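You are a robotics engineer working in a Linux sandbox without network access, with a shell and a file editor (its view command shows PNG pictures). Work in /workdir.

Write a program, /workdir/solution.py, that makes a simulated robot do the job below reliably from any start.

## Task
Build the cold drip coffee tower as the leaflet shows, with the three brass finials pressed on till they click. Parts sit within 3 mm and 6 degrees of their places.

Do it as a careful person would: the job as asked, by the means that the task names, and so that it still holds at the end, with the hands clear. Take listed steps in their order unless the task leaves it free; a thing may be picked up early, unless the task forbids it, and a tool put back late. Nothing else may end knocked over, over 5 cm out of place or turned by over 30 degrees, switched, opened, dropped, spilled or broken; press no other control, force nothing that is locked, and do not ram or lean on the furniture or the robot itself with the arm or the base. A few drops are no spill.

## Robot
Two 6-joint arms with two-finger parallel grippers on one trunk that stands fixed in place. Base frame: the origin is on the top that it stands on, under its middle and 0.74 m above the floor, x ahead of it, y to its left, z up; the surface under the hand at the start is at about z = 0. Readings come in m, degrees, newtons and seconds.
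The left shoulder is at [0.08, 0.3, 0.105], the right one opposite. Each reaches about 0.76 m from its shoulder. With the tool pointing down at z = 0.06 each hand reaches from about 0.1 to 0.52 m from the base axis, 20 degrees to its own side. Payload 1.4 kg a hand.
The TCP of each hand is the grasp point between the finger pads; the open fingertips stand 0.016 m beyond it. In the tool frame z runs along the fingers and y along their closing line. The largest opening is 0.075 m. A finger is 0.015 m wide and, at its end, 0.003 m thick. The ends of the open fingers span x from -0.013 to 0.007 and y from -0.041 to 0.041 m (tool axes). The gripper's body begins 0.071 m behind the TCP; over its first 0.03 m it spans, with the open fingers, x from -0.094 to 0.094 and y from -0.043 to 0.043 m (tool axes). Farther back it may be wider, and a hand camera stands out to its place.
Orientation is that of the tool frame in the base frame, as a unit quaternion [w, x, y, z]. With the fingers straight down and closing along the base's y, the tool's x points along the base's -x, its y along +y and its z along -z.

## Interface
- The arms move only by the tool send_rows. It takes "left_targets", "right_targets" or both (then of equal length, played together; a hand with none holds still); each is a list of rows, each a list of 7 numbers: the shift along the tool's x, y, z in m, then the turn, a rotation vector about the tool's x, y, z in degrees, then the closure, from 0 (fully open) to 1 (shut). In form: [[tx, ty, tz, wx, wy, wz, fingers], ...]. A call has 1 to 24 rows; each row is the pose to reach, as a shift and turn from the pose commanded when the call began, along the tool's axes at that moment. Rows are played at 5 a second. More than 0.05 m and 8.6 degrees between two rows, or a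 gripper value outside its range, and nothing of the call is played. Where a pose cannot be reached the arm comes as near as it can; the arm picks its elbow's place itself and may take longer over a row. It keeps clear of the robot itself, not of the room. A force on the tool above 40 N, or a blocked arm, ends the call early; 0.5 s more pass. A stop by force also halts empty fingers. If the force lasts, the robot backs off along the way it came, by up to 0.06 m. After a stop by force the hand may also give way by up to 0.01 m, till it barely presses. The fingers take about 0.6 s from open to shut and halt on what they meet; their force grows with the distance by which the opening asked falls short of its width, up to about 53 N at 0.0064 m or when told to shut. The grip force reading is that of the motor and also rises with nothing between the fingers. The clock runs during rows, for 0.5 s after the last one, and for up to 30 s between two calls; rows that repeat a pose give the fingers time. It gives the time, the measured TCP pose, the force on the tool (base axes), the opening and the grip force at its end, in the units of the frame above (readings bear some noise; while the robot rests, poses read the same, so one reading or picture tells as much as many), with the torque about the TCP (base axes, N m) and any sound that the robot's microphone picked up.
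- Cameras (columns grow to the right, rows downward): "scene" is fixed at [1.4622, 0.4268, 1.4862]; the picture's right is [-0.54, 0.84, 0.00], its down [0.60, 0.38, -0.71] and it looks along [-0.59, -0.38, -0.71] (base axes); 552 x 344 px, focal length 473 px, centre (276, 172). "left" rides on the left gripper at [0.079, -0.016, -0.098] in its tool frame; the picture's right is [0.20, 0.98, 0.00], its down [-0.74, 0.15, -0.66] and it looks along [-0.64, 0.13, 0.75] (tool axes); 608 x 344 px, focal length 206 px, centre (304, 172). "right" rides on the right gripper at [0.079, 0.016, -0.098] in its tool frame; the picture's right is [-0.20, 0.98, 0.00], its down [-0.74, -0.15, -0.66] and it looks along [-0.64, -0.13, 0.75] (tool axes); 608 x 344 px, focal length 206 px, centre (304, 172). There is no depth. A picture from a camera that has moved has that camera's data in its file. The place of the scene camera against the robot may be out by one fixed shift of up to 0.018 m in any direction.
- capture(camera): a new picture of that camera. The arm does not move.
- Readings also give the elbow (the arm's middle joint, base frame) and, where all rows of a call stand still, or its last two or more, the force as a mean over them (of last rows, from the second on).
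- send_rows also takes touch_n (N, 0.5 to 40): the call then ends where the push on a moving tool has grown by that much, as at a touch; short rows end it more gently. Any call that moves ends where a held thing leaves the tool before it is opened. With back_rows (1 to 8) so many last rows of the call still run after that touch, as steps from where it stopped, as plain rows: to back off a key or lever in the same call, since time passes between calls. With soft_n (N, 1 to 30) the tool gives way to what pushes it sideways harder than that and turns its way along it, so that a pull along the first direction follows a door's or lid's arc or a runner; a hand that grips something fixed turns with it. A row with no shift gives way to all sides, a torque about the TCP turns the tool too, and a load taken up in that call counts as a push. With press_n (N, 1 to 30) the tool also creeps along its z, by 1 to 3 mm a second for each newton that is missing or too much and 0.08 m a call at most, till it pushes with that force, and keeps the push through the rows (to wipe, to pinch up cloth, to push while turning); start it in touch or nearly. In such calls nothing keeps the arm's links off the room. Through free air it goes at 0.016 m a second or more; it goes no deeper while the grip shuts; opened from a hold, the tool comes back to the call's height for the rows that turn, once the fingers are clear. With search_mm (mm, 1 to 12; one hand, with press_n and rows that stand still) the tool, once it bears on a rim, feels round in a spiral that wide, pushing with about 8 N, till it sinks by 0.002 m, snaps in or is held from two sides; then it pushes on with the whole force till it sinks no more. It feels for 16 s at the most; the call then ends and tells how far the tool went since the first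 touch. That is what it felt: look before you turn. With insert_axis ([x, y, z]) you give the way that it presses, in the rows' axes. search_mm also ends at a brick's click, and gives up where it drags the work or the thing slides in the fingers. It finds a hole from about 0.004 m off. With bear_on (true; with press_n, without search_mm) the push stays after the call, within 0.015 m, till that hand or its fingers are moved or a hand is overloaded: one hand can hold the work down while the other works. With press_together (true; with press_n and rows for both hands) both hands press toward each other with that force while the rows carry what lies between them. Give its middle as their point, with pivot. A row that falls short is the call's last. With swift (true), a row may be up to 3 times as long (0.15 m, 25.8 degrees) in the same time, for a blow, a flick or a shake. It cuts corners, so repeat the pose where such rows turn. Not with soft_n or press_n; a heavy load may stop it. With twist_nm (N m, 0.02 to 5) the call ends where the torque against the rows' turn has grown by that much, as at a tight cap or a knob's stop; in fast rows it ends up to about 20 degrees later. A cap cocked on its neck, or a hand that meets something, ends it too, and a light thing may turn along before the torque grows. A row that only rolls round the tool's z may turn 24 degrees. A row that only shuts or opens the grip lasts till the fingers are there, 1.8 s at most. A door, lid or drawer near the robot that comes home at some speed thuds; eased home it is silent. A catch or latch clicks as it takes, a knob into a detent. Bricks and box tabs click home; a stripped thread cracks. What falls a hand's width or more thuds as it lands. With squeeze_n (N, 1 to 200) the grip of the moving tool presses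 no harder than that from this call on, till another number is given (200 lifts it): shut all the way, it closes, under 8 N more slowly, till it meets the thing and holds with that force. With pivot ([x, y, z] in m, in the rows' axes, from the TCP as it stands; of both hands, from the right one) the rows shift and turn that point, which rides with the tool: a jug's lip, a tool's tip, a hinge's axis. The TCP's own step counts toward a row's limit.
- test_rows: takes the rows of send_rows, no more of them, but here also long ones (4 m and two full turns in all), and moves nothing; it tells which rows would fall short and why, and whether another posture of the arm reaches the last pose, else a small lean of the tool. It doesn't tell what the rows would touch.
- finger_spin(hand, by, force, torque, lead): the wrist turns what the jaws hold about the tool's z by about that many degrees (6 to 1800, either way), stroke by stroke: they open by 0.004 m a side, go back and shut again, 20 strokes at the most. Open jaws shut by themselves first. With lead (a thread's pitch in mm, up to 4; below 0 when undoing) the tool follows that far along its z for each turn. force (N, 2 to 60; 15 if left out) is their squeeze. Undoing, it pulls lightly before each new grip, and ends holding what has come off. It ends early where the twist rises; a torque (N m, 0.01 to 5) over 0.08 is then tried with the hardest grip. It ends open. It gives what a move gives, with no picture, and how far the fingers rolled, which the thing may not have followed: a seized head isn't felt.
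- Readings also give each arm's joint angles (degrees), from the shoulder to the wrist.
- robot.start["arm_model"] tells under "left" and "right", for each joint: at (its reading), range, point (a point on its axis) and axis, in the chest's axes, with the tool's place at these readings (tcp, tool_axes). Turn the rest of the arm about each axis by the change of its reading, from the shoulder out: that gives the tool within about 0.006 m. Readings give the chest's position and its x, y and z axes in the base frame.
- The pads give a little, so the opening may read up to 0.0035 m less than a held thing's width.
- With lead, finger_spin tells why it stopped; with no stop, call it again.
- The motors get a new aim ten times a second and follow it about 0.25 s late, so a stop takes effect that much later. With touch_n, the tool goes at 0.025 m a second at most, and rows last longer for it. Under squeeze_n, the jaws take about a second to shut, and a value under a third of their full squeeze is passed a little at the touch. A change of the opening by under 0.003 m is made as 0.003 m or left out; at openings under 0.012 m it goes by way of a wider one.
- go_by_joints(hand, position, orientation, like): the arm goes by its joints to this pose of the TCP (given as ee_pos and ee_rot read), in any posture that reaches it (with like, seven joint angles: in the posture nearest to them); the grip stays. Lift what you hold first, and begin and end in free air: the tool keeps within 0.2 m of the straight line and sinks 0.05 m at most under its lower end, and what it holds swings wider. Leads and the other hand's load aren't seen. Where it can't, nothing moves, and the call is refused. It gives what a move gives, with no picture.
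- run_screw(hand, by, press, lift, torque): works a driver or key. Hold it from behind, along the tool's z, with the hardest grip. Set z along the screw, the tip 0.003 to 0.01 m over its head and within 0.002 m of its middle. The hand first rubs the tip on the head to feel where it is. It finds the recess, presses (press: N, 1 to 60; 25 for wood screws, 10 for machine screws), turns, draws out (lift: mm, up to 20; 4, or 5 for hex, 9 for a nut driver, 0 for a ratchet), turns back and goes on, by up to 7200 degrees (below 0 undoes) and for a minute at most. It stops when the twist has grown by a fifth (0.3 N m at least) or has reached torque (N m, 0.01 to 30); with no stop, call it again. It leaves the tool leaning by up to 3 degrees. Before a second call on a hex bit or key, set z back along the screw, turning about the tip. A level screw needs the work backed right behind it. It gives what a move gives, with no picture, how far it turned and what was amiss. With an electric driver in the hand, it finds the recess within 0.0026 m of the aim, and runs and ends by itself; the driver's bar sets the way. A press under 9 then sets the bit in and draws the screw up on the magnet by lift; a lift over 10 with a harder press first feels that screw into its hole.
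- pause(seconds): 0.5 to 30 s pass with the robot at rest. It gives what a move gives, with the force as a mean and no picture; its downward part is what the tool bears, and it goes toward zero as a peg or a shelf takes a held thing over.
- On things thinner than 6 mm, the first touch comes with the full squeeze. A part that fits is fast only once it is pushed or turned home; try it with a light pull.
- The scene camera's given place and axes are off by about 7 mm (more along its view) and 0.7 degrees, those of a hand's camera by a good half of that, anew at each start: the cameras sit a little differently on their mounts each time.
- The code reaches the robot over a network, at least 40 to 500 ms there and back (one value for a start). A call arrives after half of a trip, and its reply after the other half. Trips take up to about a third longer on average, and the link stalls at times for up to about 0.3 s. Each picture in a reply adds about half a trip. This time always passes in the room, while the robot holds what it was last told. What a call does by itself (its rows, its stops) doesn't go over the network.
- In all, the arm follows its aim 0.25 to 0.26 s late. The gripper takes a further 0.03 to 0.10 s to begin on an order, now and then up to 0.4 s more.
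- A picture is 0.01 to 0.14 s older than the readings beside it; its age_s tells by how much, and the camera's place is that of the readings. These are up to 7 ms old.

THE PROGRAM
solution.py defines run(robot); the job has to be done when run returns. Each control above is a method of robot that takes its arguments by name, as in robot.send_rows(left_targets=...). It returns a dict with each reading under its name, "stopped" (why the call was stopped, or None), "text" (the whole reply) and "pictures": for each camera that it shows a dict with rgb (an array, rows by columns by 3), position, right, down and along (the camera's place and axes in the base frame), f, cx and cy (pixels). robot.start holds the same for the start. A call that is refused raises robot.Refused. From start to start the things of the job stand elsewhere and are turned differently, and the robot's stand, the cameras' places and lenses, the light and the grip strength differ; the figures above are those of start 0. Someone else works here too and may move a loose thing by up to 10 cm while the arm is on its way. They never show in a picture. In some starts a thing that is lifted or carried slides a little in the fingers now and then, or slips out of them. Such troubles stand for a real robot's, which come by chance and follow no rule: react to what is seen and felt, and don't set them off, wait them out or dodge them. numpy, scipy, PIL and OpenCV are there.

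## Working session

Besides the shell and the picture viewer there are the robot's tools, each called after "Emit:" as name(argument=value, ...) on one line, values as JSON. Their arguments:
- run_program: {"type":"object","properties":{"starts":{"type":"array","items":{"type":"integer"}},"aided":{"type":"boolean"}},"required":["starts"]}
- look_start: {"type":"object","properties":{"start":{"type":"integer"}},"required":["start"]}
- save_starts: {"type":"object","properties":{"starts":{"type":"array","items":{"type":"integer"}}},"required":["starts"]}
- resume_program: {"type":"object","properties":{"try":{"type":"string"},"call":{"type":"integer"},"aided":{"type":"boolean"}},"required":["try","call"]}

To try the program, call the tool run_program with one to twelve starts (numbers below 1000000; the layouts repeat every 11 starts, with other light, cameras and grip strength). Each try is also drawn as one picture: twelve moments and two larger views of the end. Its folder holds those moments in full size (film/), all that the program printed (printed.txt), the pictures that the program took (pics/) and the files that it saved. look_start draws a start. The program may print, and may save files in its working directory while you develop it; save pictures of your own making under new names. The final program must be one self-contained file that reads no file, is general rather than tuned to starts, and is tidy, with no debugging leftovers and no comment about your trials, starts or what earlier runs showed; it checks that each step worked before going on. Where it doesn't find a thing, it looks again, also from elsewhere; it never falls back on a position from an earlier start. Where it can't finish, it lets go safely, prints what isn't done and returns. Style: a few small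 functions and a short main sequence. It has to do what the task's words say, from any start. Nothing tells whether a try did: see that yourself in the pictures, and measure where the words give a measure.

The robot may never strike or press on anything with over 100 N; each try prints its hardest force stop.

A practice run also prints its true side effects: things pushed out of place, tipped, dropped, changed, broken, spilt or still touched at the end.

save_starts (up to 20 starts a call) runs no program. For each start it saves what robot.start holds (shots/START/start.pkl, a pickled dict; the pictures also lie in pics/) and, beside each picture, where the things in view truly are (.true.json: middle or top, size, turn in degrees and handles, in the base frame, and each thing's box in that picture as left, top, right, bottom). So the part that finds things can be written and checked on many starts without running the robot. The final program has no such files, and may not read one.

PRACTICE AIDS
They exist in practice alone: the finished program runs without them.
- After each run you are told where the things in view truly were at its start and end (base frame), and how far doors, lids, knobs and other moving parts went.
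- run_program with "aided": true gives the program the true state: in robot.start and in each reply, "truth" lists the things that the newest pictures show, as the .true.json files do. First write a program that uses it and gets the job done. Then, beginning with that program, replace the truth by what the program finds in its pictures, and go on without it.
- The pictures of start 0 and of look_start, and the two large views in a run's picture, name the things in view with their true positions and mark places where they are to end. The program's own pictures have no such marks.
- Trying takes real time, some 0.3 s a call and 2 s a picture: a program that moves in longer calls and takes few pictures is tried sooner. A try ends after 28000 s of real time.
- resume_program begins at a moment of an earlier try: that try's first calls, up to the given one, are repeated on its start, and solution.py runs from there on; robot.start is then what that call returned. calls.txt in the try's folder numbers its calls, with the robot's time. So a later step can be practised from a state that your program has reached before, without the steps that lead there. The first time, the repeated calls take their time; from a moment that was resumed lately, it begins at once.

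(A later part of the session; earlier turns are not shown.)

```bash
cd /workdir; wc -l src/*; ls dev runs | head -80; cat src/p1* src/p2*
```

```text
  154 src/p1_frames.py
  172 src/p2_shapes.py
  210 src/p3_belief.py
  220 src/p4_vision.py
  198 src/p5_scene.py
  103 src/p6_motion.py
  209 src/p7_finding.py
  390 src/p8_skills.py
  150 src/p9_main.py
 1806 total
dev:
a1.py
a10.py
a11.py
a12.py
a13.py
a14.py
a2.py
a3.py
a4.py
a5.py
a6.py
a7.py
a8.py
a9.py
base0.py
bench.py
bias.py
bl.py
c1.py
c2.py
c3.py
cam.py
cam2.py
ctr.py
cv.py
dry.py
e1.py
e2.py
e3.py
e4.py
e5.py
e6.py
ed.py
err.py
err2.py
f1.py
fake.py
first.py
go.py
kin.py
kreg.py
lag.py
lf.py
lf2.py
lf3.py
lib.py
lids.py
lk.py
lk2.py
lock.py
meas.py
mk.sh
mont.py
r2.py
reach.py
rect.py
rep.py
s1.py
s2.py
s3.py
s4.py
shadow.py
shapefit.py
slide.py
st.py
sur.py
sur2.py
sv.py
t1.py
t2.py
t3.py
t4.py
t5.py
t6.py
t7.py
t8.py
t9.py
vis0.py
why.py
"""Builds the cold drip coffee tower with the right hand while the left hand's camera looks on.

The parts are known by their shapes. Their outlines are fitted to the hand cameras' pictures, and one
Kalman filter keeps the places of all parts together with the errors of the arms and cameras.
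Lengths are in metres and angles in degrees unless a name or comment says otherwise.
"""
import collections
import contextlib
import functools
import itertools

import cv2
import numpy as np
from numpy.linalg import inv, norm
from scipy.spatial import ConvexHull
from scipy.spatial.transform import Rotation

MM = 0.001
RANDOM = np.random.default_rng(0)


class Trouble(Exception):
    """A step did not work."""


class Unreachable(Trouble):
    """The arm cannot get there, and has not moved."""


# ---------------------------------------------------------------- frames

def shift(x=0.0, y=0.0, z=0.0):
    """Shifted frame, or a stack of them."""
    frame = np.zeros(np.shape(x + y + z) + (4, 4)) + np.eye(4)
    frame[..., 0, 3], frame[..., 1, 3], frame[..., 2, 3] = x, y, z
    return frame


def turn(axis, angle):
    """Frame, or stack of frames, turned about 'x', 'y' or 'z'."""
    i, j = {'x': (1, 2), 'y': (2, 0), 'z': (0, 1)}[axis]
    frame = np.zeros(np.shape(angle) + (4, 4)) + np.eye(4)
    frame[..., i, i] = frame[..., j, j] = np.cos(np.radians(angle))
    frame[..., j, i] = np.sin(np.radians(angle))
    frame[..., i, j] = -frame[..., j, i]
    return frame


def from_twist(twist):
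    """Frame of a shift and a rotation vector in radians."""
    frame = shift(*twist[:3])
    frame[:3, :3] = cv2.Rodrigues(np.array(twist[3:], float))[0]
    return frame


def to_twist(frame):
    return np.r_[frame[:3, 3], Rotation.from_matrix(frame[:3, :3]).as_rotvec()]


def adjoint(frame):
    """Takes a small twist about a frame to the same twist about the origin."""
    matrix = np.kron(np.eye(2), frame[:3, :3])
    matrix[:3, 3:] = np.cross(frame[:3, 3], frame[:3, :3].T).T
    return matrix


def carry(frame, points):
    return points @ np.swapaxes(frame[..., :3, :3], -1, -2) + frame[..., None, :3, 3]


def unit(vectors):
    return vectors / (norm(vectors, axis=-1, keepdims=True) + 1e-12)


def lean(frame):
    """Angle between a frame's z axis and the vertical."""
    return np.degrees(np.arccos(np.clip(frame[2, 2], -1, 1)))


def apart(frame, goal):
    """One length for how far a frame is shifted and turned from another."""
    off = inv(goal) @ frame
    return max(norm(off[:3, 3] * [1, 1, 0.7]), 0.04 * norm(to_twist(off)[3:]))


def spread(across, up, tilt, spin):
    """Standard deviations of a twist, from millimetres and degrees."""
    return np.r_[across * MM, across * MM, up * MM, np.radians([tilt, tilt, spin])]


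def pointing(heading, tilt):
    """Tool tilted from straight down toward a heading, jaws level and the camera on the low side."""
    return turn('z', heading) @ turn('y', 180 - tilt)


# ---------------------------------------------------------------- kinematics

JOINTS = [('z', shift(0.06, -0.3, 0.105)), ('y', shift(x=0.02)), ('y', shift(z=0.264)),
          ('y', shift(-0.06, 0, 0.245)), ('x', shift(z=0.074)), ('y', shift())]
SHOULDER = JOINTS[0][1][:2, 3]
FLANGE = turn('x', -90) @ shift(0.044, 0, 0.1664)
LIMITS = np.array([[-148, -88, 2, -88, 12, -118], [173, 118, 175, 88, 168, 118]])
STIFFNESS = np.radians([80, 80, 80, 10, 10, 10])  # N m per degree
MIRROR = {'right': np.eye(4), 'left': np.diag([1.0, -1, 1, 1])}


def forward(hand, joints):
    """Frames of the six links and of the tool, for one posture or a stack of them."""
    frames = [np.eye(4)]
    for (axis, offset), angle in zip(JOINTS, np.asarray(joints).T):
        frames.append(frames[-1] @ offset @ turn(axis, angle))
    return [MIRROR[hand] @ frame @ MIRROR[hand] for frame in frames[1:] + [frames[-1] @ FLANGE]]


def inverse(hand, tool):
    """Elbow-up joint angles for a tool frame or a stack of them; NaN where there are none."""
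    wrist = inv(JOINTS[0][1]) @ MIRROR[hand] @ tool @ MIRROR[hand] @ inv(FLANGE)
    heading = np.degrees(np.arctan2(wrist[..., 1, 3], wrist[..., 0, 3]))
    wrist = turn('z', -heading) @ wrist
    pitch = (np.arctan2(wrist[..., 0, 1], wrist[..., 2, 1]) + np.pi / 2) % (2 * np.pi) - np.pi / 2
    out = wrist[..., 0, 3] - 0.02 - 0.074 * np.sin(pitch)
    up = wrist[..., 2, 3] - 0.074 * np.cos(pitch)
    upper, fore = 0.264, np.hypot(0.06, 0.245)
    cosine = (out ** 2 + up ** 2 - upper ** 2 - fore ** 2) / (2 * upper * fore)
    bend = np.arccos(np.where(abs(cosine) < 0.98, cosine, np.nan))
    shoulder = np.arctan2(out, up) - np.arctan2(fore * np.sin(bend), upper + fore * np.cos(bend))
    elbow = bend + np.arctan2(0.06, 0.245)
    return np.degrees(np.stack([np.radians(heading), shoulder, elbow, pitch - shoulder - elbow,
                                np.arccos(np.clip(wrist[..., 1, 1], -1, 1)),
                                np.arctan2(wrist[..., 1, 0], -wrist[..., 1, 2])], -1))


def overhang(joints):
    """How far the wrist stands out from the shoulder's axis."""
    upper, fore, wrist = np.radians(np.moveaxis(np.cumsum(joints[..., 1:4], axis=-1), -1, 0))
    return 0.02 + 0.264 * np.sin(upper) + 0.245 * np.sin(fore) - 0.06 * np.cos(fore) + 0.074 * np.sin(wrist)


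def joint_twists(hand, frames):
    """The twist about the origin that one radian of each joint gives the tool, as columns."""
    axes = np.array([frame[:3, 'xyz'.index(axis)] * (1 if axis == 'y' else MIRROR[hand][1, 1])
                     for (axis, _), frame in zip(JOINTS, frames)])
    return np.c_[np.cross([frame[:3, 3] for frame in frames[:6]], axes), axes].T


def gravity_torques(hand, joints):
    frames = forward(hand, joints)
    twists, at = joint_twists(hand, frames), [frame[:3, 3] for frame in frames]
    masses = [(2, 1.4, (at[1] + at[2]) / 2), (3, 1.0, (at[2] + at[3]) / 2), (4, 0.85, at[4]),
              (6, 0.8, (frames[6] @ [-0.04, 0, -0.1, 1])[:3])]
    return sum((np.arange(6) < moved_by) * (np.array([0, 0, -1, -y, x, 0]) @ twists) * 9.81 * mass
               for moved_by, mass, (x, y, _) in masses)


# ---------------------------------------------------------------- shapes

class Piece:
    """A convex solid of one material."""

    def __init__(self, material, points):
        hull = ConvexHull(points)
        self.material, self.facets, self.corners = material, hull.equations, points[hull.vertices]
        self.planes = self.facets[np.unique(self.facets.round(6), axis=0, return_index=True)[1]]
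        self.triangles = points[hull.simplices]
        self.middle = (points.min(0) + points.max(0)) / 2
        self.radius = norm(points - self.middle, axis=1).max()
        self.thickness = max((-(self.corners @ self.planes[:, :3].T + self.planes[:, 3]).min(0)).min(), 0.002)
        facet, corner = np.nonzero(hull.neighbors > np.arange(len(self.facets))[:, None])
        self.sides = np.stack([facet, hull.neighbors[facet, corner]])
        self.ends = np.stack([points[hull.simplices[facet, (corner + k) % 3]] for k in (1, 2)])

    def outline(self, eye):
        """Ends of the edges that bound the piece as seen from the eye, and a point inside each."""
        facing = self.facets @ np.r_[eye, 1] > 0
        start, end = self.ends[:, facing[self.sides[0]] != facing[self.sides[1]]]
        return start, end, self.corners.mean(0) + 0 * start

    def entry(self, eye, rays):
        """How far along each unit ray the piece is met; infinity where it is missed."""
        depth = np.full(len(rays), np.inf)
        along = rays @ (self.middle - eye)
        near = (along > -self.radius) & (norm(self.middle - eye) ** 2 - along ** 2 < self.radius ** 2)
        if near.any():
            rate = rays[near] @ self.planes[:, :3].T + 1e-12
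            cut = -(self.planes @ np.r_[eye, 1]) / rate
            enter, leave = np.where(rate < 0, cut, 0).max(1), np.where(rate > 0, cut, np.inf).min(1)
            depth[near] = np.where((0 < enter) & (enter < leave), enter, np.inf)
        return depth

    def scatter(self, count):
        return (RANDOM.dirichlet(np.ones(3), (len(self.triangles), count // len(self.triangles) + 1))
                @ self.triangles).reshape(-1, 3)

    def distance(self, points):
        """Never more than the distance of each point from the piece; below zero inside."""
        return (points @ self.planes[:, :3].T + self.planes[:, 3]).max(-1)


class Rim:
    """The edge of a round hole in a top face, with the material outside it."""

    def __init__(self, material, radius, z, x=0.0, y=0.0, thickness=0.006):
        self.material, self.thickness, self.middle = material, thickness, np.array([x, y, z])
        self.corners = ring(radius, z) + [x, y, 0]

    def outline(self, eye):
        start = self.corners if unit(eye - self.middle)[2] > 0.25 else self.corners[:0]
        return start, np.roll(start, 1, 0), 2 * start - self.middle


class Shape:
    """Convex pieces, the rims of their holes, and dots all over their surface."""

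    def __init__(self, pieces, rims=(), spacing=0.008):
        self.pieces, self.rims = pieces, list(rims)
        self.corners = np.concatenate([piece.corners for piece in pieces])
        self.low, self.high = self.corners.min(0), self.corners.max(0)
        self.middle = (self.low + self.high) / 2
        self.radius = norm(self.corners - self.middle, axis=1).max()
        shares = np.linspace(0, 1, 30)[:, None, None]
        dots = [self.corners] + [(piece.ends[0] + shares * (piece.ends[1] - piece.ends[0])).reshape(-1, 3)
                                 for piece in pieces]
        dots = np.concatenate(dots + [piece.scatter(3000) for piece in pieces])
        self.dots = dots[np.unique((dots - self.low) // spacing, axis=0, return_index=True)[1]]

    def box_distance(self, points):
        return norm(np.maximum(abs(points - self.middle) - (self.high - self.low) / 2, 0), axis=-1)

    def distance(self, points, reach=0.03):
        """Never more than the distance of each point from the shape; rough beyond the reach, below zero inside."""
        distance = self.box_distance(points)
        near = distance < reach
        if near.any():
            exact = np.min([piece.distance(points[near]) for piece in self.pieces], axis=0)
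            distance[near] = np.where(distance[near] > 0, np.maximum(exact, distance[near]), exact)
        return distance


def ring(radius, z, sides=32):
    angles = np.arange(sides) * 2 * np.pi / sides
    return np.c_[radius * np.cos(angles), radius * np.sin(angles), np.full(sides, z)]


def lathe(material, *profile):
    """A turned piece from (radius, height) pairs in millimetres."""
    sides = 32 if max(radius for radius, _ in profile) > 12 else 20
    return Piece(material, np.concatenate([ring(radius, z, sides) for radius, z in profile]) * MM)


def block(material, *boxes):
    """The hull of boxes, each given as ranges of x, y and z in millimetres."""
    return Piece(material, np.array([c for box in boxes for c in itertools.product(*box)], float) * MM)


def plate(corner, middle, *layers):
    """A rounded triangle with a hole in each corner and a wide one in the middle, in layers of material and heights."""
    arcs = [hole @ turn('z', angle) @ shift(x=corner) for hole in HOLES for angle in range(-60, 61, 24)]
    pieces = [Piece(material, np.array([[*arc[:2, 3], z] for arc in arcs for z in heights])) for material, *heights in layers]
    top = layers[-1][-1]
    return Shape(pieces, [Rim('walnut', 0.0058, top, *hole[:2, 3]) for hole in HOLES] + [Rim('walnut', middle, top)])


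@functools.lru_cache(maxsize=None)
def jaws(opening):
    """Both fingers in the tool's frame."""
    pieces = []
    for side in (-1, 1):
        tip, neck, shoulder, root = [(x, side * (opening / 2 / MM + np.array(y)), (z,)) for x, y, z in FINGER]
        pieces += [block('hand', tip, neck), block('hand', neck, shoulder, root)]
    return Shape(pieces, spacing=0.007)


def limb(*balls):
    """The hull of balls, each given as x, y, z and radius in millimetres."""
    sphere = unit(np.array([c for c in itertools.product((-1, 0, 1), repeat=3) if any(c)], float))
    return Piece('hand', np.concatenate([np.array(ball[:3]) + ball[3] * sphere for ball in balls]) * MM)


def hinge(half_width, *discs):
    """The hull of level cylinders, each given as x, z and radius in millimetres."""
    return Piece('hand', np.concatenate([ring(radius, y, 12)[:, [0, 2, 1]] + [x, 0, z]
                                         for x, z, radius in discs for y in (-half_width, half_width)]) * MM)


FINGER = [((-4.3, 6.3), (0, 3), 16), ((-22.7, 6.1), (0, 6.3), -6.5), ((-53, 6.3), (4.3, 22.9), -47.5),
          ((-72.2, 5), (4.5, 24.5), -54.4)]
HOLES = [turn('z', angle) @ shift(x=0.067) for angle in (0, 120, 240)]
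SHAPES = {
    'base': plate(0.0277, 0.042, ('rubber', 0, 0.006), ('walnut', 0.006, 0.024)),
    'shelf': plate(0.0215, 0.0205, ('walnut', 0, 0.012)),
    'rack': Shape([block('oak', ((-99, 99), (-73, 73), (0, 22)))]),
    'leaflet': Shape([block('paper', ((-1, 0), (-208, 208), (0,)), ((-145, -144), (-208, 208), (269,))),
                      block('faint', ((-195, -5), (-204, 204), (0,)), ((-148,), (-204, 204), (262,)))], spacing=0.03),
    'drip dish': Shape([lathe('faint', (40.5, 0), (40.5, 15.5)), lathe('steel', (40.5, 15.5), (40.5, 16))]),
    'carafe': Shape([lathe('glass', (31, 0), (35, 4.5), (35, 54.7), (22.7, 77.6)),
                     lathe('glass', (22.7, 77.6), (22.9, 88))]),
    'funnel': Shape([lathe('faint', (15.5, 0), (19, 8.2)), lathe('white', (26, 8.2), (26, 24))]),
    'pale post': Shape([lathe('brass', (5, 0), (5, 14)), lathe('oak', (9, 14), (9, 139)),
                        lathe('brass', (5, 139), (5, 162), (3, 165))]),
    'coffee cylinder': Shape([lathe('glass', (19.5, 0), (19.5, 20)), lathe('glass', (28, 20), (28, 95))]),
    'filter': Shape([lathe('faint', (24.5, 0), (24.5, 4)), lathe('steel', (24.5, 4), (24.5, 4.5)),
                     lathe('faint', (2, 4.5), (2, 48.5)), lathe('black', (6, 48.5), (6, 62))]),
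    'spreader': Shape([lathe('faint', (23, 0), (24.3, 5.6)), lathe('red', (28, 5.6), (28, 19))]),
    'dark post': Shape([lathe('ebony', (9, 0), (9, 115)), lathe('brass', (5, 115), (5, 134), (3, 137))]),
    'finial': Shape([lathe('brass', (9.7, 0), (10.5, 18), (9.4, 22), (5.5, 26), (2, 27.2))]),
    'globe': Shape([lathe('glass', (19.6, 0), (19.6, 16)),
                    lathe('glass', (22, 16), (32.5, 24), (38.9, 34), (41.5, 47.7), (40, 58), (36.1, 70), (24.2, 84.7)),
                    lathe('glass', (24.2, 84.7), (24.3, 98))]),
    'lid': Shape([lathe('black', (20, 0), (21.8, 2), (21.8, 6)), lathe('black', (27, 6), (27, 17))],
                 [Rim('black', 0.004, 0.017)]),
    'needle': Shape([lathe('steel', (0.5, 0), (2.9, 7), (2.9, 104)), lathe('brass', (9.6, 104), (9.6, 119), (5, 122))]),
}
# The right arm's links, each with the number of the frame that it rides on.
LINKS = [
    (1, Shape([hinge(46, (0, 0, 36), (0, 264, 36))], spacing=0.02)),
    (2, Shape([hinge(50, (0, 0, 38), (-72, 0, 22), (-60, 20, 30)), hinge(40, (-60, 20, 32), (-60, 245, 35))], spacing=0.015)),
    (3, Shape([limb((0, 0, 0, 44), (-60, 0, 74, 44)), limb((-60, 0, 74, 40), (0, 0, 74, 40))], spacing=0.02)),
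    (6, Shape([block('hand', ((-92, 4), (-62, 62), (-88, -56))), limb((-44, 0, -100, 34), (-44, 0, -170, 34))],
              spacing=0.012)),
    (6, Shape([limb((87, 18, -107, 21)), limb((87, 18, -112, 9), (-15, 0, -125, 12))], spacing=0.01)),
]
POLE = Shape([lathe('hand', (52, 0), (52, 65)), lathe('hand', (24, 65), (24, 900))], spacing=0.1)
STAND = Shape([block('hand', ((22, 102), (-402, -198), (0, 8))), limb((60, -300, 0, 52), (60, -300, 100, 56))],
              spacing=0.1)
```

```bash
cd /workdir; cat src/p3* src/p4*
```

```text
# ---------------------------------------------------------------- what is believed

class Belief:
    """Mean and covariance of everything that is estimated. As a parent of things it stands for the room."""

    def __init__(self, size=250):
        self.mean, self.cov, self.used = np.zeros(size), np.zeros((size, size)), 0
        self.pose, self.jacobian = np.eye(4), np.zeros((6, size))

    def claim(self, sigma):
        slot = slice(self.used, self.used + len(sigma))
        self.used = slot.stop
        self.forget(slot, sigma)
        return slot

    def forget(self, slot, sigma, keep=0.0):
        """Keeps a share of the entries' values and lets them relax toward the given spread."""
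        keep = keep + np.zeros(len(sigma))
        self.mean[slot] *= keep
        self.cov[slot] *= keep[:, None]
        self.cov[:, slot] *= keep
        self.loosen(slot, sigma * np.sqrt(1 - keep ** 2))

    def loosen(self, slot, sigma):
        self.cov[slot, slot] += np.diag(np.square(sigma))

    @contextlib.contextmanager
    def trial(self):
        """What is learnt within is dropped afterwards."""
        mean, cov = self.mean.copy(), self.cov.copy()
        yield
        self.mean, self.cov = mean, cov

    def measure(self, effect, miss, sigma):
        gain = self.cov @ effect.T @ inv(effect @ self.cov @ effect.T + np.eye(len(miss)) * sigma ** 2)
        self.mean, self.cov = self.mean + gain @ miss, self.cov - gain @ effect @ self.cov


class Thing:
    """A rigid thing that rides on its parent, off by an estimated twist. It has no parent until it is found."""

    def __init__(self, belief, kind):
        self.belief, self.kind, self.shape = belief, kind, SHAPES.get(kind)
        self.slot, self.parent, self.built = belief.claim(np.zeros(6)), None, None
        self.hints = []  # poses that it has had before it was taken or lost

    def put(self, parent, pose, sigma, pivot=None):
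        """Starts the estimate afresh. The spread is taken about the pivot, an upright frame by default."""
        pivot = shift(*pose[:3, 3]) if pivot is None else pivot
        self.parent, self.pivot, self.rest = parent, inv(parent.pose) @ pivot, inv(pivot) @ pose
        self.belief.forget(self.slot, sigma)

    def loosen(self, sigma):
        self.belief.loosen(self.slot, sigma)

    def loosen_along(self, step):
        step = np.r_[step @ (self.parent.pose @ self.pivot)[:3, :3], 0, 0, 0]
        self.belief.cov[self.slot, self.slot] += np.outer(step, step)

    def lose(self):
        self.hints, self.parent = [self.pose] + self.hints[-1:], None

    @property
    def root(self):
        return self.parent.root if isinstance(self.parent, Thing) else self

    @property
    def known(self):
        return self.root.parent is not None

    @property
    def anchor(self):
        if self.parent is None:
            raise Trouble(f'the {self.kind} is lost')
        return self.parent.pose @ self.pivot @ from_twist(self.belief.mean[self.slot])

    @property
    def pose(self):
        return self.anchor @ self.rest

    @property
    def middle(self):
        return carry(self.pose, self.shape.middle[None])[0]

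    @property
    def jacobian(self):
        """The thing's twist about the origin for a change in each entry of the belief."""
        jacobian, axes = self.parent.jacobian.copy(), self.parent.pose @ self.pivot
        axes[:3, 3] = self.anchor[:3, 3]
        jacobian[:, self.slot] = adjoint(axes)
        return jacobian


class Mast:
    """The bearer of the fixed camera."""
    RANGE = 3.0

    def __init__(self, belief, picture):
        self.camera, self.lens, self.table_colour = Thing(belief, 'camera'), belief.claim([0.009, 1.0, 1.0]), None
        pose = np.r_[np.transpose([picture[key] for key in ('right', 'down', 'along', 'position')]), [[0, 0, 0, 1]]]
        self.camera.put(belief, pose, spread(11, 11, 0.5, 0.5))


class Arm:
    """An arm whose tool is truly off its readings: as if each joint had a fixed error, a sag and some play,
    and the stand were shifted so as to make up for these in the starting posture."""
    RANGE = 0.45  # up to here its camera is trusted in a search
    OFFSET = np.array([0, 0, 0.5, 2.5, 0, 0])
    FIXED = np.r_[0.5, 0.8, 1.0, 2.8, 0.8, 1.6,  0, 0.1, 0.2, 0.5, 1.0, 0.1,  0, 0.3, 0, 0.1, 0.5, 0.3]
    PLAY = np.array([0.35, 0.3, 0.25, 0.3, 0.45, 0.45])
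    MOUNT = shift(0.079, 0.016, -0.098) @ turn('z', 101.54) @ turn('x', -41.03)

    def __init__(self, belief, hand, reply):
        self.belief, self.hand, self.joints, self.cached = belief, hand, None, (None, None)
        self.errors = belief.claim(np.r_[self.FIXED, self.PLAY])
        self.stand = belief.claim(spread(20, 12, 0.6, 0))
        self.lens = belief.claim([0.009, 1.0, 1.0])
        self.camera, self.fingers = Thing(belief, 'camera'), Thing(belief, 'fingers')
        self.read(reply)
        belief.measure((adjoint(shift(*-self.pose[:3, 3])) @ self.jacobian)[:3],
                       (forward(hand, self.joints)[6] - self.pose)[:3, 3], 0.002)
        self.camera.put(self, self.pose @ MIRROR[hand] @ self.MOUNT @ np.diag([MIRROR[hand][1, 1], 1, 1, 1]),
                        spread(3.5, 3.5, 0.4, 0.4))
        self.fingers.put(self, self.pose, np.zeros(6))
        self.command, self.closure, self.way = self.joints, 0.0, np.zeros(6)
        self.table_colour, self.load = None, None

    def read(self, reply):
        joints = np.array(reply[self.hand + '_joint angles'])[[0, 1, 3, 4, 5, 6]]
        if self.joints is not None:
            travel = abs(joints - self.joints)
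            self.belief.forget(slice(self.errors.stop - 6, self.errors.stop), self.PLAY,
                               np.exp(-travel / 8 - 0.06 * (travel.max() > 0.15)))
        self.reply, self.joints, self.opening = reply, joints, reply[self.hand + '_opening']
        self.terms, self.fingers.shape = self.error_terms(joints), jaws(round(self.opening, 4))

    def error_terms(self, joints):
        load = gravity_torques(self.hand, joints)
        return np.hstack([np.diag(term) for term in (np.ones(6), load, np.tanh(load / 0.1), np.ones(6))])

    def reading_for(self, joints):
        """What the joints will read when they truly stand at these angles."""
        terms = self.error_terms(joints - self.true_joints + self.joints)
        terms[:, -6:] *= np.exp(-abs(joints - self.true_joints) / 8)
        return joints - self.OFFSET - terms @ self.belief.mean[self.errors]

    @property
    def true_joints(self):
        return self.joints + self.OFFSET + self.terms @ self.belief.mean[self.errors]

    @property
    def base(self):
        return shift(0.005, 0, -0.002) @ turn('y', -0.6) @ from_twist(self.belief.mean[self.stand])

    def frames(self, joints):
        base = self.base
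        return [base @ frame for frame in forward(self.hand, joints)]

    def reach(self, tool):
        """True joint angles for a tool frame or a stack of them; NaN where there are none."""
        return inverse(self.hand, inv(self.base) @ tool)

    def headroom(self, joints):
        """How many degrees each joint of true postures keeps from its limits, both as read and as it really stands."""
        readings, real = joints - self.true_joints + self.joints, self.physical(joints)
        room = [readings - LIMITS[0], LIMITS[1] - readings, real - LIMITS[0] + 2, LIMITS[1] + 2 - real]
        return np.nan_to_num(np.min(room, axis=0), nan=-90)

    def relieved(self, tools, pivots):
        """Tool frames, tipped up about pivot frames as far as the limit of the wrist's pitch demands."""
        for _ in range(5):
            joints = np.nan_to_num(self.reach(tools))
            excess = np.maximum(2.5 - self.headroom(joints)[..., 3], 0) * (joints[..., 3] > 0)
            about = shift(*np.moveaxis(pivots[..., :3, 3], -1, 0)) @ turn('z', joints[..., 0] * MIRROR[self.hand][1, 1])
            tools = about @ turn('y', -0.55 * excess) @ inv(about) @ tools
        return tools

    @property
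    def links(self):
        key = np.r_[self.true_joints, self.belief.mean[self.stand]].tobytes()
        if key != self.cached[0]:
            self.cached = key, self.frames(self.true_joints)
        return self.cached[1]

    @property
    def pose(self):
        return self.links[-1]

    @property
    def jacobian(self):
        jacobian = self.belief.jacobian.copy()
        jacobian[:, self.errors] = np.radians(joint_twists(self.hand, self.links)) @ self.terms
        jacobian[:, self.stand] = np.eye(6)
        return jacobian

    def physical(self, joints):
        """The angles that the links really take, on the unshifted stand, to bring the tool where it is believed."""
        real = inverse(self.hand, self.frames(joints)[6])
        return np.where((abs(real - joints) < 45).all(-1, keepdims=True), real, joints)

    def bodies(self, real, carried=()):
        """Shapes and frames of the links at their real angles, and of things that ride on the tool."""
        frames = forward(self.hand, real)
        return ([(shape, frames[number] @ MIRROR[self.hand]) for number, shape in LINKS]
                + [(shape, frames[6] @ grip) for shape, grip in carried])

    def camera_at(self, tools):
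        return tools @ inv(self.pose) @ self.camera.pose


# ---------------------------------------------------------------- seeing

# Mean and spread of log(red / green), log(blue / green) and log(brightness), each against the table's.
COLOURS = {
    'faint': ((0, 0, 0), (0.04, 0.04, 0.35)),
    'walnut': ((0.38, -0.32, -0.3), (0.07, 0.09, 0.45)),
    'oak': ((0.33, -0.47, -0.25), (0.06, 0.09, 0.45)),
    'ebony': ((0.32, -0.32, -1.35), (0.09, 0.13, 0.35)),
    'brass': ((0.38, -1.05, -0.6), (0.13, 0.33, 0.65)),
    'red': ((0.9, -0.15, -0.5), (0.25, 0.15, 0.5)),
    'white': ((0.12, -0.15, 0.25), (0.05, 0.06, 0.3)),
    'paper': ((0.135, -0.155, 0.45), (0.025, 0.025, 0.13)),
    'steel': ((0.10, -0.08, 0.0), (0.05, 0.06, 0.6)),
    'black': ((0.09, -0.06, -1.0), (0.07, 0.07, 0.55)),
    'rubber': ((0.04, 0.02, -1.4), (0.08, 0.08, 0.45)),
    'hand': ((0.11, -0.09, -1.1), (0.08, 0.08, 0.5)),
    'glass': ((-0.05, -0.07, -0.1), (0.06, 0.07, 0.35)),
}
MATERIALS = list(COLOURS)
SHADES, SHADE_SPREADS = np.array(list(COLOURS.values())).transpose(1, 0, 2)
GLASS, FAINT, BRASS, STEEL = map(MATERIALS.index, ('glass', 'faint', 'brass', 'steel'))


def sample(image, pixels):
    """Interpolated values of an image at any array of (column, row) places."""
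    flat = pixels.reshape(-1, 2).astype(np.float32)
    grid = np.pad(flat, ((0, -len(flat) % 512 + 512), (0, 0))).reshape(-1, 512, 2)
    values = cv2.remap(image, grid, None, cv2.INTER_LINEAR, borderMode=cv2.BORDER_REPLICATE)
    return values.reshape(-1, 3)[:len(flat)].reshape(pixels.shape[:-1] + (3,))


def likeness(colour, material):
    return 1 / (1 + (np.square((colour - SHADES[material]) / SHADE_SPREADS[material]) @ np.full(3, 1 / 6)) ** 2)


def tint(colour):
    """Grows with each layer of glass in front of a colour; about 0 for the bare table."""
    return 0.21 - np.hypot(colour[..., 0] + 0.12, colour[..., 1] + 0.17)


def support(inner, outer, material):
    """From 0 to 1, how well two colours pass for a material's edge and whatever lies beyond it."""
    step = np.square(inner - outer) @ np.array([0.06, 0.06, 0.15]) ** -2
    step = np.where(material == GLASS, np.square(np.maximum(tint(inner) - tint(outer), 0) / 0.02), step)
    facet = (material == BRASS) * np.clip((-0.55 - outer[..., 1]) / 0.2, 0, 1)  # brass on both sides
    return step / (1 + step) * np.where(material == GLASS, 1, likeness(inner, material)) * (1 - facet)


class View:
    """A picture from a hand's camera. It holds while the arms stand, or are recalled, as they were then."""

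    def __init__(self, scene, arm, picture):
        self.scene, self.arm, self.belief, self.picture = scene, arm, scene.belief, picture
        self.rgb = cv2.GaussianBlur(picture['rgb'].astype(np.float32), (0, 0), 0.7)
        self.readings = {each: each.reply for each in scene.arms.values()}
        self.size = np.array(self.rgb.shape[1::-1])
        if arm.table_colour is None:
            arm.table_colour = self.table_colour()
        logs = np.log((self.rgb + 8) / (arm.table_colour + 8)).astype(np.float32)
        self.colour = np.dstack([logs[..., 0] - logs[..., 1], logs[..., 2] - logs[..., 1], logs.mean(-1)])

    def recall(self):
        for arm, reply in self.readings.items():
            arm.read(reply)
        return self

    def table_colour(self):
        pixels, depth = self.project(np.mgrid[0.1:0.5:0.01, -0.6:0.4:0.01, 0:1].reshape(3, -1).T)
        rgb = sample(self.rgb, pixels[self.within(pixels, depth)])
        return np.median(rgb[(rgb[:, 2] > 1.08 * rgb[:, 0]) & (rgb[:, 2] > 70)], axis=0)

    @property
    def lens(self):
        zoom, *off = self.belief.mean[self.arm.lens]
        return self.picture['f'] * (1 + zoom), np.array([self.picture['cx'], self.picture['cy']]) - 0.5 + off

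    def project(self, points):
        focal, centre = self.lens
        local = carry(inv(self.arm.camera.pose), points)
        return centre + focal * local[..., :2] / np.maximum(local[..., 2:], 1e-3), local[..., 2]

    def within(self, pixels, depth, border=4):
        inside = abs(pixels - (self.size - 1) / 2) < (self.size - 1) / 2 - border
        return (depth > 0.02) & inside[..., 0] & inside[..., 1]

    def hits(self, pixels, solids):
        """For each piece that some pixel's ray meets: its owner, the piece and the distances."""
        (focal, centre), camera = self.lens, self.arm.camera.pose
        rays = unit(np.c_[(pixels - centre) / focal, np.ones(len(pixels))])
        for owner, shape, pose in solids:
            seen_from = inv(pose) @ camera
            eye, local = seen_from[:3, 3], rays @ seen_from[:3, :3].T
            if (local @ (shape.middle - eye)).max() ** 2 > norm(shape.middle - eye) ** 2 - shape.radius ** 2:
                for piece in shape.pieces:
                    yield owner, piece, piece.entry(eye, local)

    def contour(self, thing, spacing=3.5):
        """Points on the thing's visible outline: place, pixel, outward normal, material, room inside."""
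        pose, camera, focal = thing.pose, self.arm.camera.pose, self.lens[0]
        eye, found = (inv(pose) @ camera)[:3, 3], []
        for number, part in enumerate(thing.shape.pieces + thing.shape.rims):
            start, end, inside = part.outline(eye)
            lengths = focal * norm(unit(start - eye) - unit(end - eye), axis=1)
            places = np.arange(spacing / 2, lengths.sum(), spacing)
            edge = np.searchsorted(lengths.cumsum(), places)
            points = end[edge] + (start - end)[edge] * ((lengths.cumsum()[edge] - places) / lengths[edge])[:, None]
            normals = np.cross(start - eye, end - eye)[edge]
            normals *= np.sign((normals * (eye - inside[edge])).sum(1, keepdims=True))
            found.append(np.c_[points, normals, np.tile([MATERIALS.index(part.material), part.thickness, number],
                                                        (len(edge), 1))])
        found = np.concatenate(found)
        points = carry(pose, found[:, :3])
        pixels, depth = self.project(points)
        normals = unit((found[:, 3:6] @ pose[:3, :3].T @ camera[:3, :3])[:, :2])
        material, room = found[:, 6].astype(int), found[:, 7] * focal / np.maximum(depth, 0.02) / 2
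        keep = self.within(pixels, depth) & (material != FAINT)
        if keep.any():
            keep[keep] = self.unhidden(thing, found[keep, 8], material[keep], pixels[keep], normals[keep],
                                       norm(points[keep] - camera[:3, 3], axis=1))
        return points[keep], pixels[keep], normals[keep], material[keep], room[keep]

    def unhidden(self, thing, number, material, pixels, normals, distance):
        """Leaves out what is covered, and edges that have their own material beyond them."""
        probes = np.concatenate([pixels + step * normals for step in (0, -3, 3)])
        keep, on_rim = np.ones(len(pixels), bool), number >= len(thing.shape.pieces)
        for owner, piece, depth in self.hits(probes, self.scene.solids()):
            at, inside, beyond = depth.reshape(3, -1)
            own = owner is thing and number == thing.shape.pieces.index(piece)
            blends = (material == MATERIALS.index(piece.material)) & ~on_rim & np.isfinite(beyond)
            covers = (at < distance - 0.0007) | (np.minimum(inside, beyond) < distance - 0.012)
            keep &= own | ~(blends | covers & (piece.material != 'glass' or (material == GLASS) & (owner is not thing)))
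        return keep

    def unknowns(self, thing):
        """Independent ways, one standard deviation each, in which the belief may be wrong about this sight."""
        apart = adjoint(inv(thing.anchor)) @ (thing.jacobian - self.arm.camera.jacobian)
        effect = np.r_[apart * np.r_[1, 1, 1, 0.1, 0.1, 0.1][:, None], np.eye(len(self.belief.mean))[self.arm.lens] * MM]
        variance, axes = np.linalg.eigh(effect @ self.belief.cov @ effect.T)
        keep = variance > 1e-13
        return self.belief.cov @ effect.T @ axes[:, keep] / np.sqrt(variance[keep])

    def motion(self, thing, points, ways):
        """How far each point's pixel moves for each of the ways."""
        camera, focal = self.arm.camera.pose, self.lens[0]
        twists = adjoint(inv(camera)) @ (thing.jacobian - self.arm.camera.jacobian) @ ways
        local = carry(inv(camera), points)
        speed = twists[:3] + np.cross(twists[3:].T, local[:, None]).transpose(0, 2, 1)
        slope, lens = (local[:, :2] / local[:, 2:])[..., None], ways[self.arm.lens]
        return focal * ((speed[:, :2] - slope * speed[:, 2:]) / local[:, 2:, None] + slope * lens[0]) + lens[1:]

    def backing(self, pixels, normals, material, room, reach):
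        inner = sample(self.colour, pixels - np.clip(room, 0.5, reach)[:, None] * normals)
        return support(inner, sample(self.colour, pixels + reach * normals), material)

    def rough_fit(self, thing, ways):
        """Searches the ways by random trials of shrinking spread for the best backed outline."""
        points, pixels, normals, material, room = self.contour(thing)
        pick = RANDOM.permutation(len(points))[:110]
        motion = self.motion(thing, points[pick], ways)
        variance, axes = np.linalg.eigh(np.einsum('nik,nil->kl', motion, motion) / len(pick))
        scale, axes = np.sqrt(variance[variance > 0.4]), axes[:, variance > 0.4]
        if not len(scale):
            return np.zeros(ways.shape[1])
        count = int(np.clip(60 * np.prod(1 + scale / 2), 150, 5000))
        trials = RANDOM.normal(size=(count, len(scale))) * RANDOM.uniform(0.5, 1.7, (count, 1))
        for reach in [np.clip(scale.max() * share, 2, 6) for share in (0.5, 0.35, 0.2)] + [2, 1.5]:
            moved = pixels[pick] + (motion @ axes @ trials.T).transpose(2, 0, 1)
            backing = self.backing(moved, normals[pick], material[pick], room[pick], reach).mean(1)
            best = trials[np.argsort(np.square(trials).sum(1) / 2 - backing * min(len(points), 150) * 0.7)[:25]]
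            jitter = RANDOM.normal(size=(300, len(scale))) * np.minimum(reach * 0.35 / scale, 0.5)
            trials = np.r_[best, np.tile(best, (12, 1)) + jitter]
        return axes @ best[0]

    def edges(self, pixels, normals, material, room, reach):
        """Offset of the likeliest edge along each normal, to a fraction of a pixel, and its backing."""
        steps = np.arange(-reach, reach + 0.01, 0.5)
        line = pixels + steps[:, None, None] * normals
        backing = self.backing(line, normals, material, room, 2)
        contrast = sample(self.rgb, line - np.clip(room, 0.5, 2)[:, None] * normals) - sample(self.rgb, line + 2 * normals)
        slope = ((sample(self.rgb, line - normals / 2) - sample(self.rgb, line + normals / 2)) * unit(contrast)).sum(-1)
        best = (backing * np.sqrt(np.maximum(slope, 0)) * np.exp(-0.3 * (steps[:, None] / reach) ** 2)).argmax(0)
        each, near = np.arange(len(best)), np.arange(-1.5, 1.51, 0.25)
        line = pixels + (steps[best] + near[:, None])[..., None] * normals
        slope = ((sample(self.rgb, line - normals / 2) - sample(self.rgb, line + normals / 2))
                 * contrast[best, each]).sum(-1)
        slope = np.maximum(slope - 0.5 * slope.max(0), 0) + 1e-9
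        return steps[best] + near @ slope / slope.sum(0), backing[best, each]

    def fit(self, thing, need=0.45):
        """Fits the thing's outline and returns the share of it that was found, or NaN if it is out of sight.

        The belief takes the result only if that share is as high as needed.
        """
        if len(self.contour(thing)[0]) < 5:
            return np.nan
        belief, prior, ways = self.belief, self.belief.mean.copy(), self.unknowns(thing)
        state, share = np.r_[self.rough_fit(thing, ways), 0], 0.0
        for reach, width in ((3, 1.2), (2, 0.7), (1.5, 0.5)):
            belief.mean = prior + ways @ state[:-1]
            points, pixels, normals, material, room = self.contour(thing)
            if len(points) < 4:
                share = 0.0
                break
            offset, backing = self.edges(pixels, normals, material, room, reach)
            rows = np.c_[np.einsum('ni,nik->nk', normals, self.motion(thing, points, ways)), np.full(len(points), 0.25)]
            wanted = offset + rows[:, :-1] @ state[:-1]
            for _ in range(4):
                miss = wanted - rows @ state
                weight = backing ** 2 / (1 + (miss / width) ** 2) / (0.35 ** 2 * (1 + len(points) / 30))
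                certainty = np.eye(len(state)) + rows.T @ (rows * weight[:, None])
                state = np.linalg.solve(certainty, rows.T @ (weight * wanted))
            found = (abs(wanted - rows @ state) < 0.8) & (backing > 0.35)
            share = np.average(found, weights=1 - 0.7 * (material == STEEL)) * min(len(found) / 10, 1)
        belief.mean = prior
        if share >= need:
            belief.mean = prior + ways @ state[:-1]
            belief.cov -= ways @ (np.eye(len(state)) - inv(certainty))[:-1, :-1] @ ways.T
        return share
```

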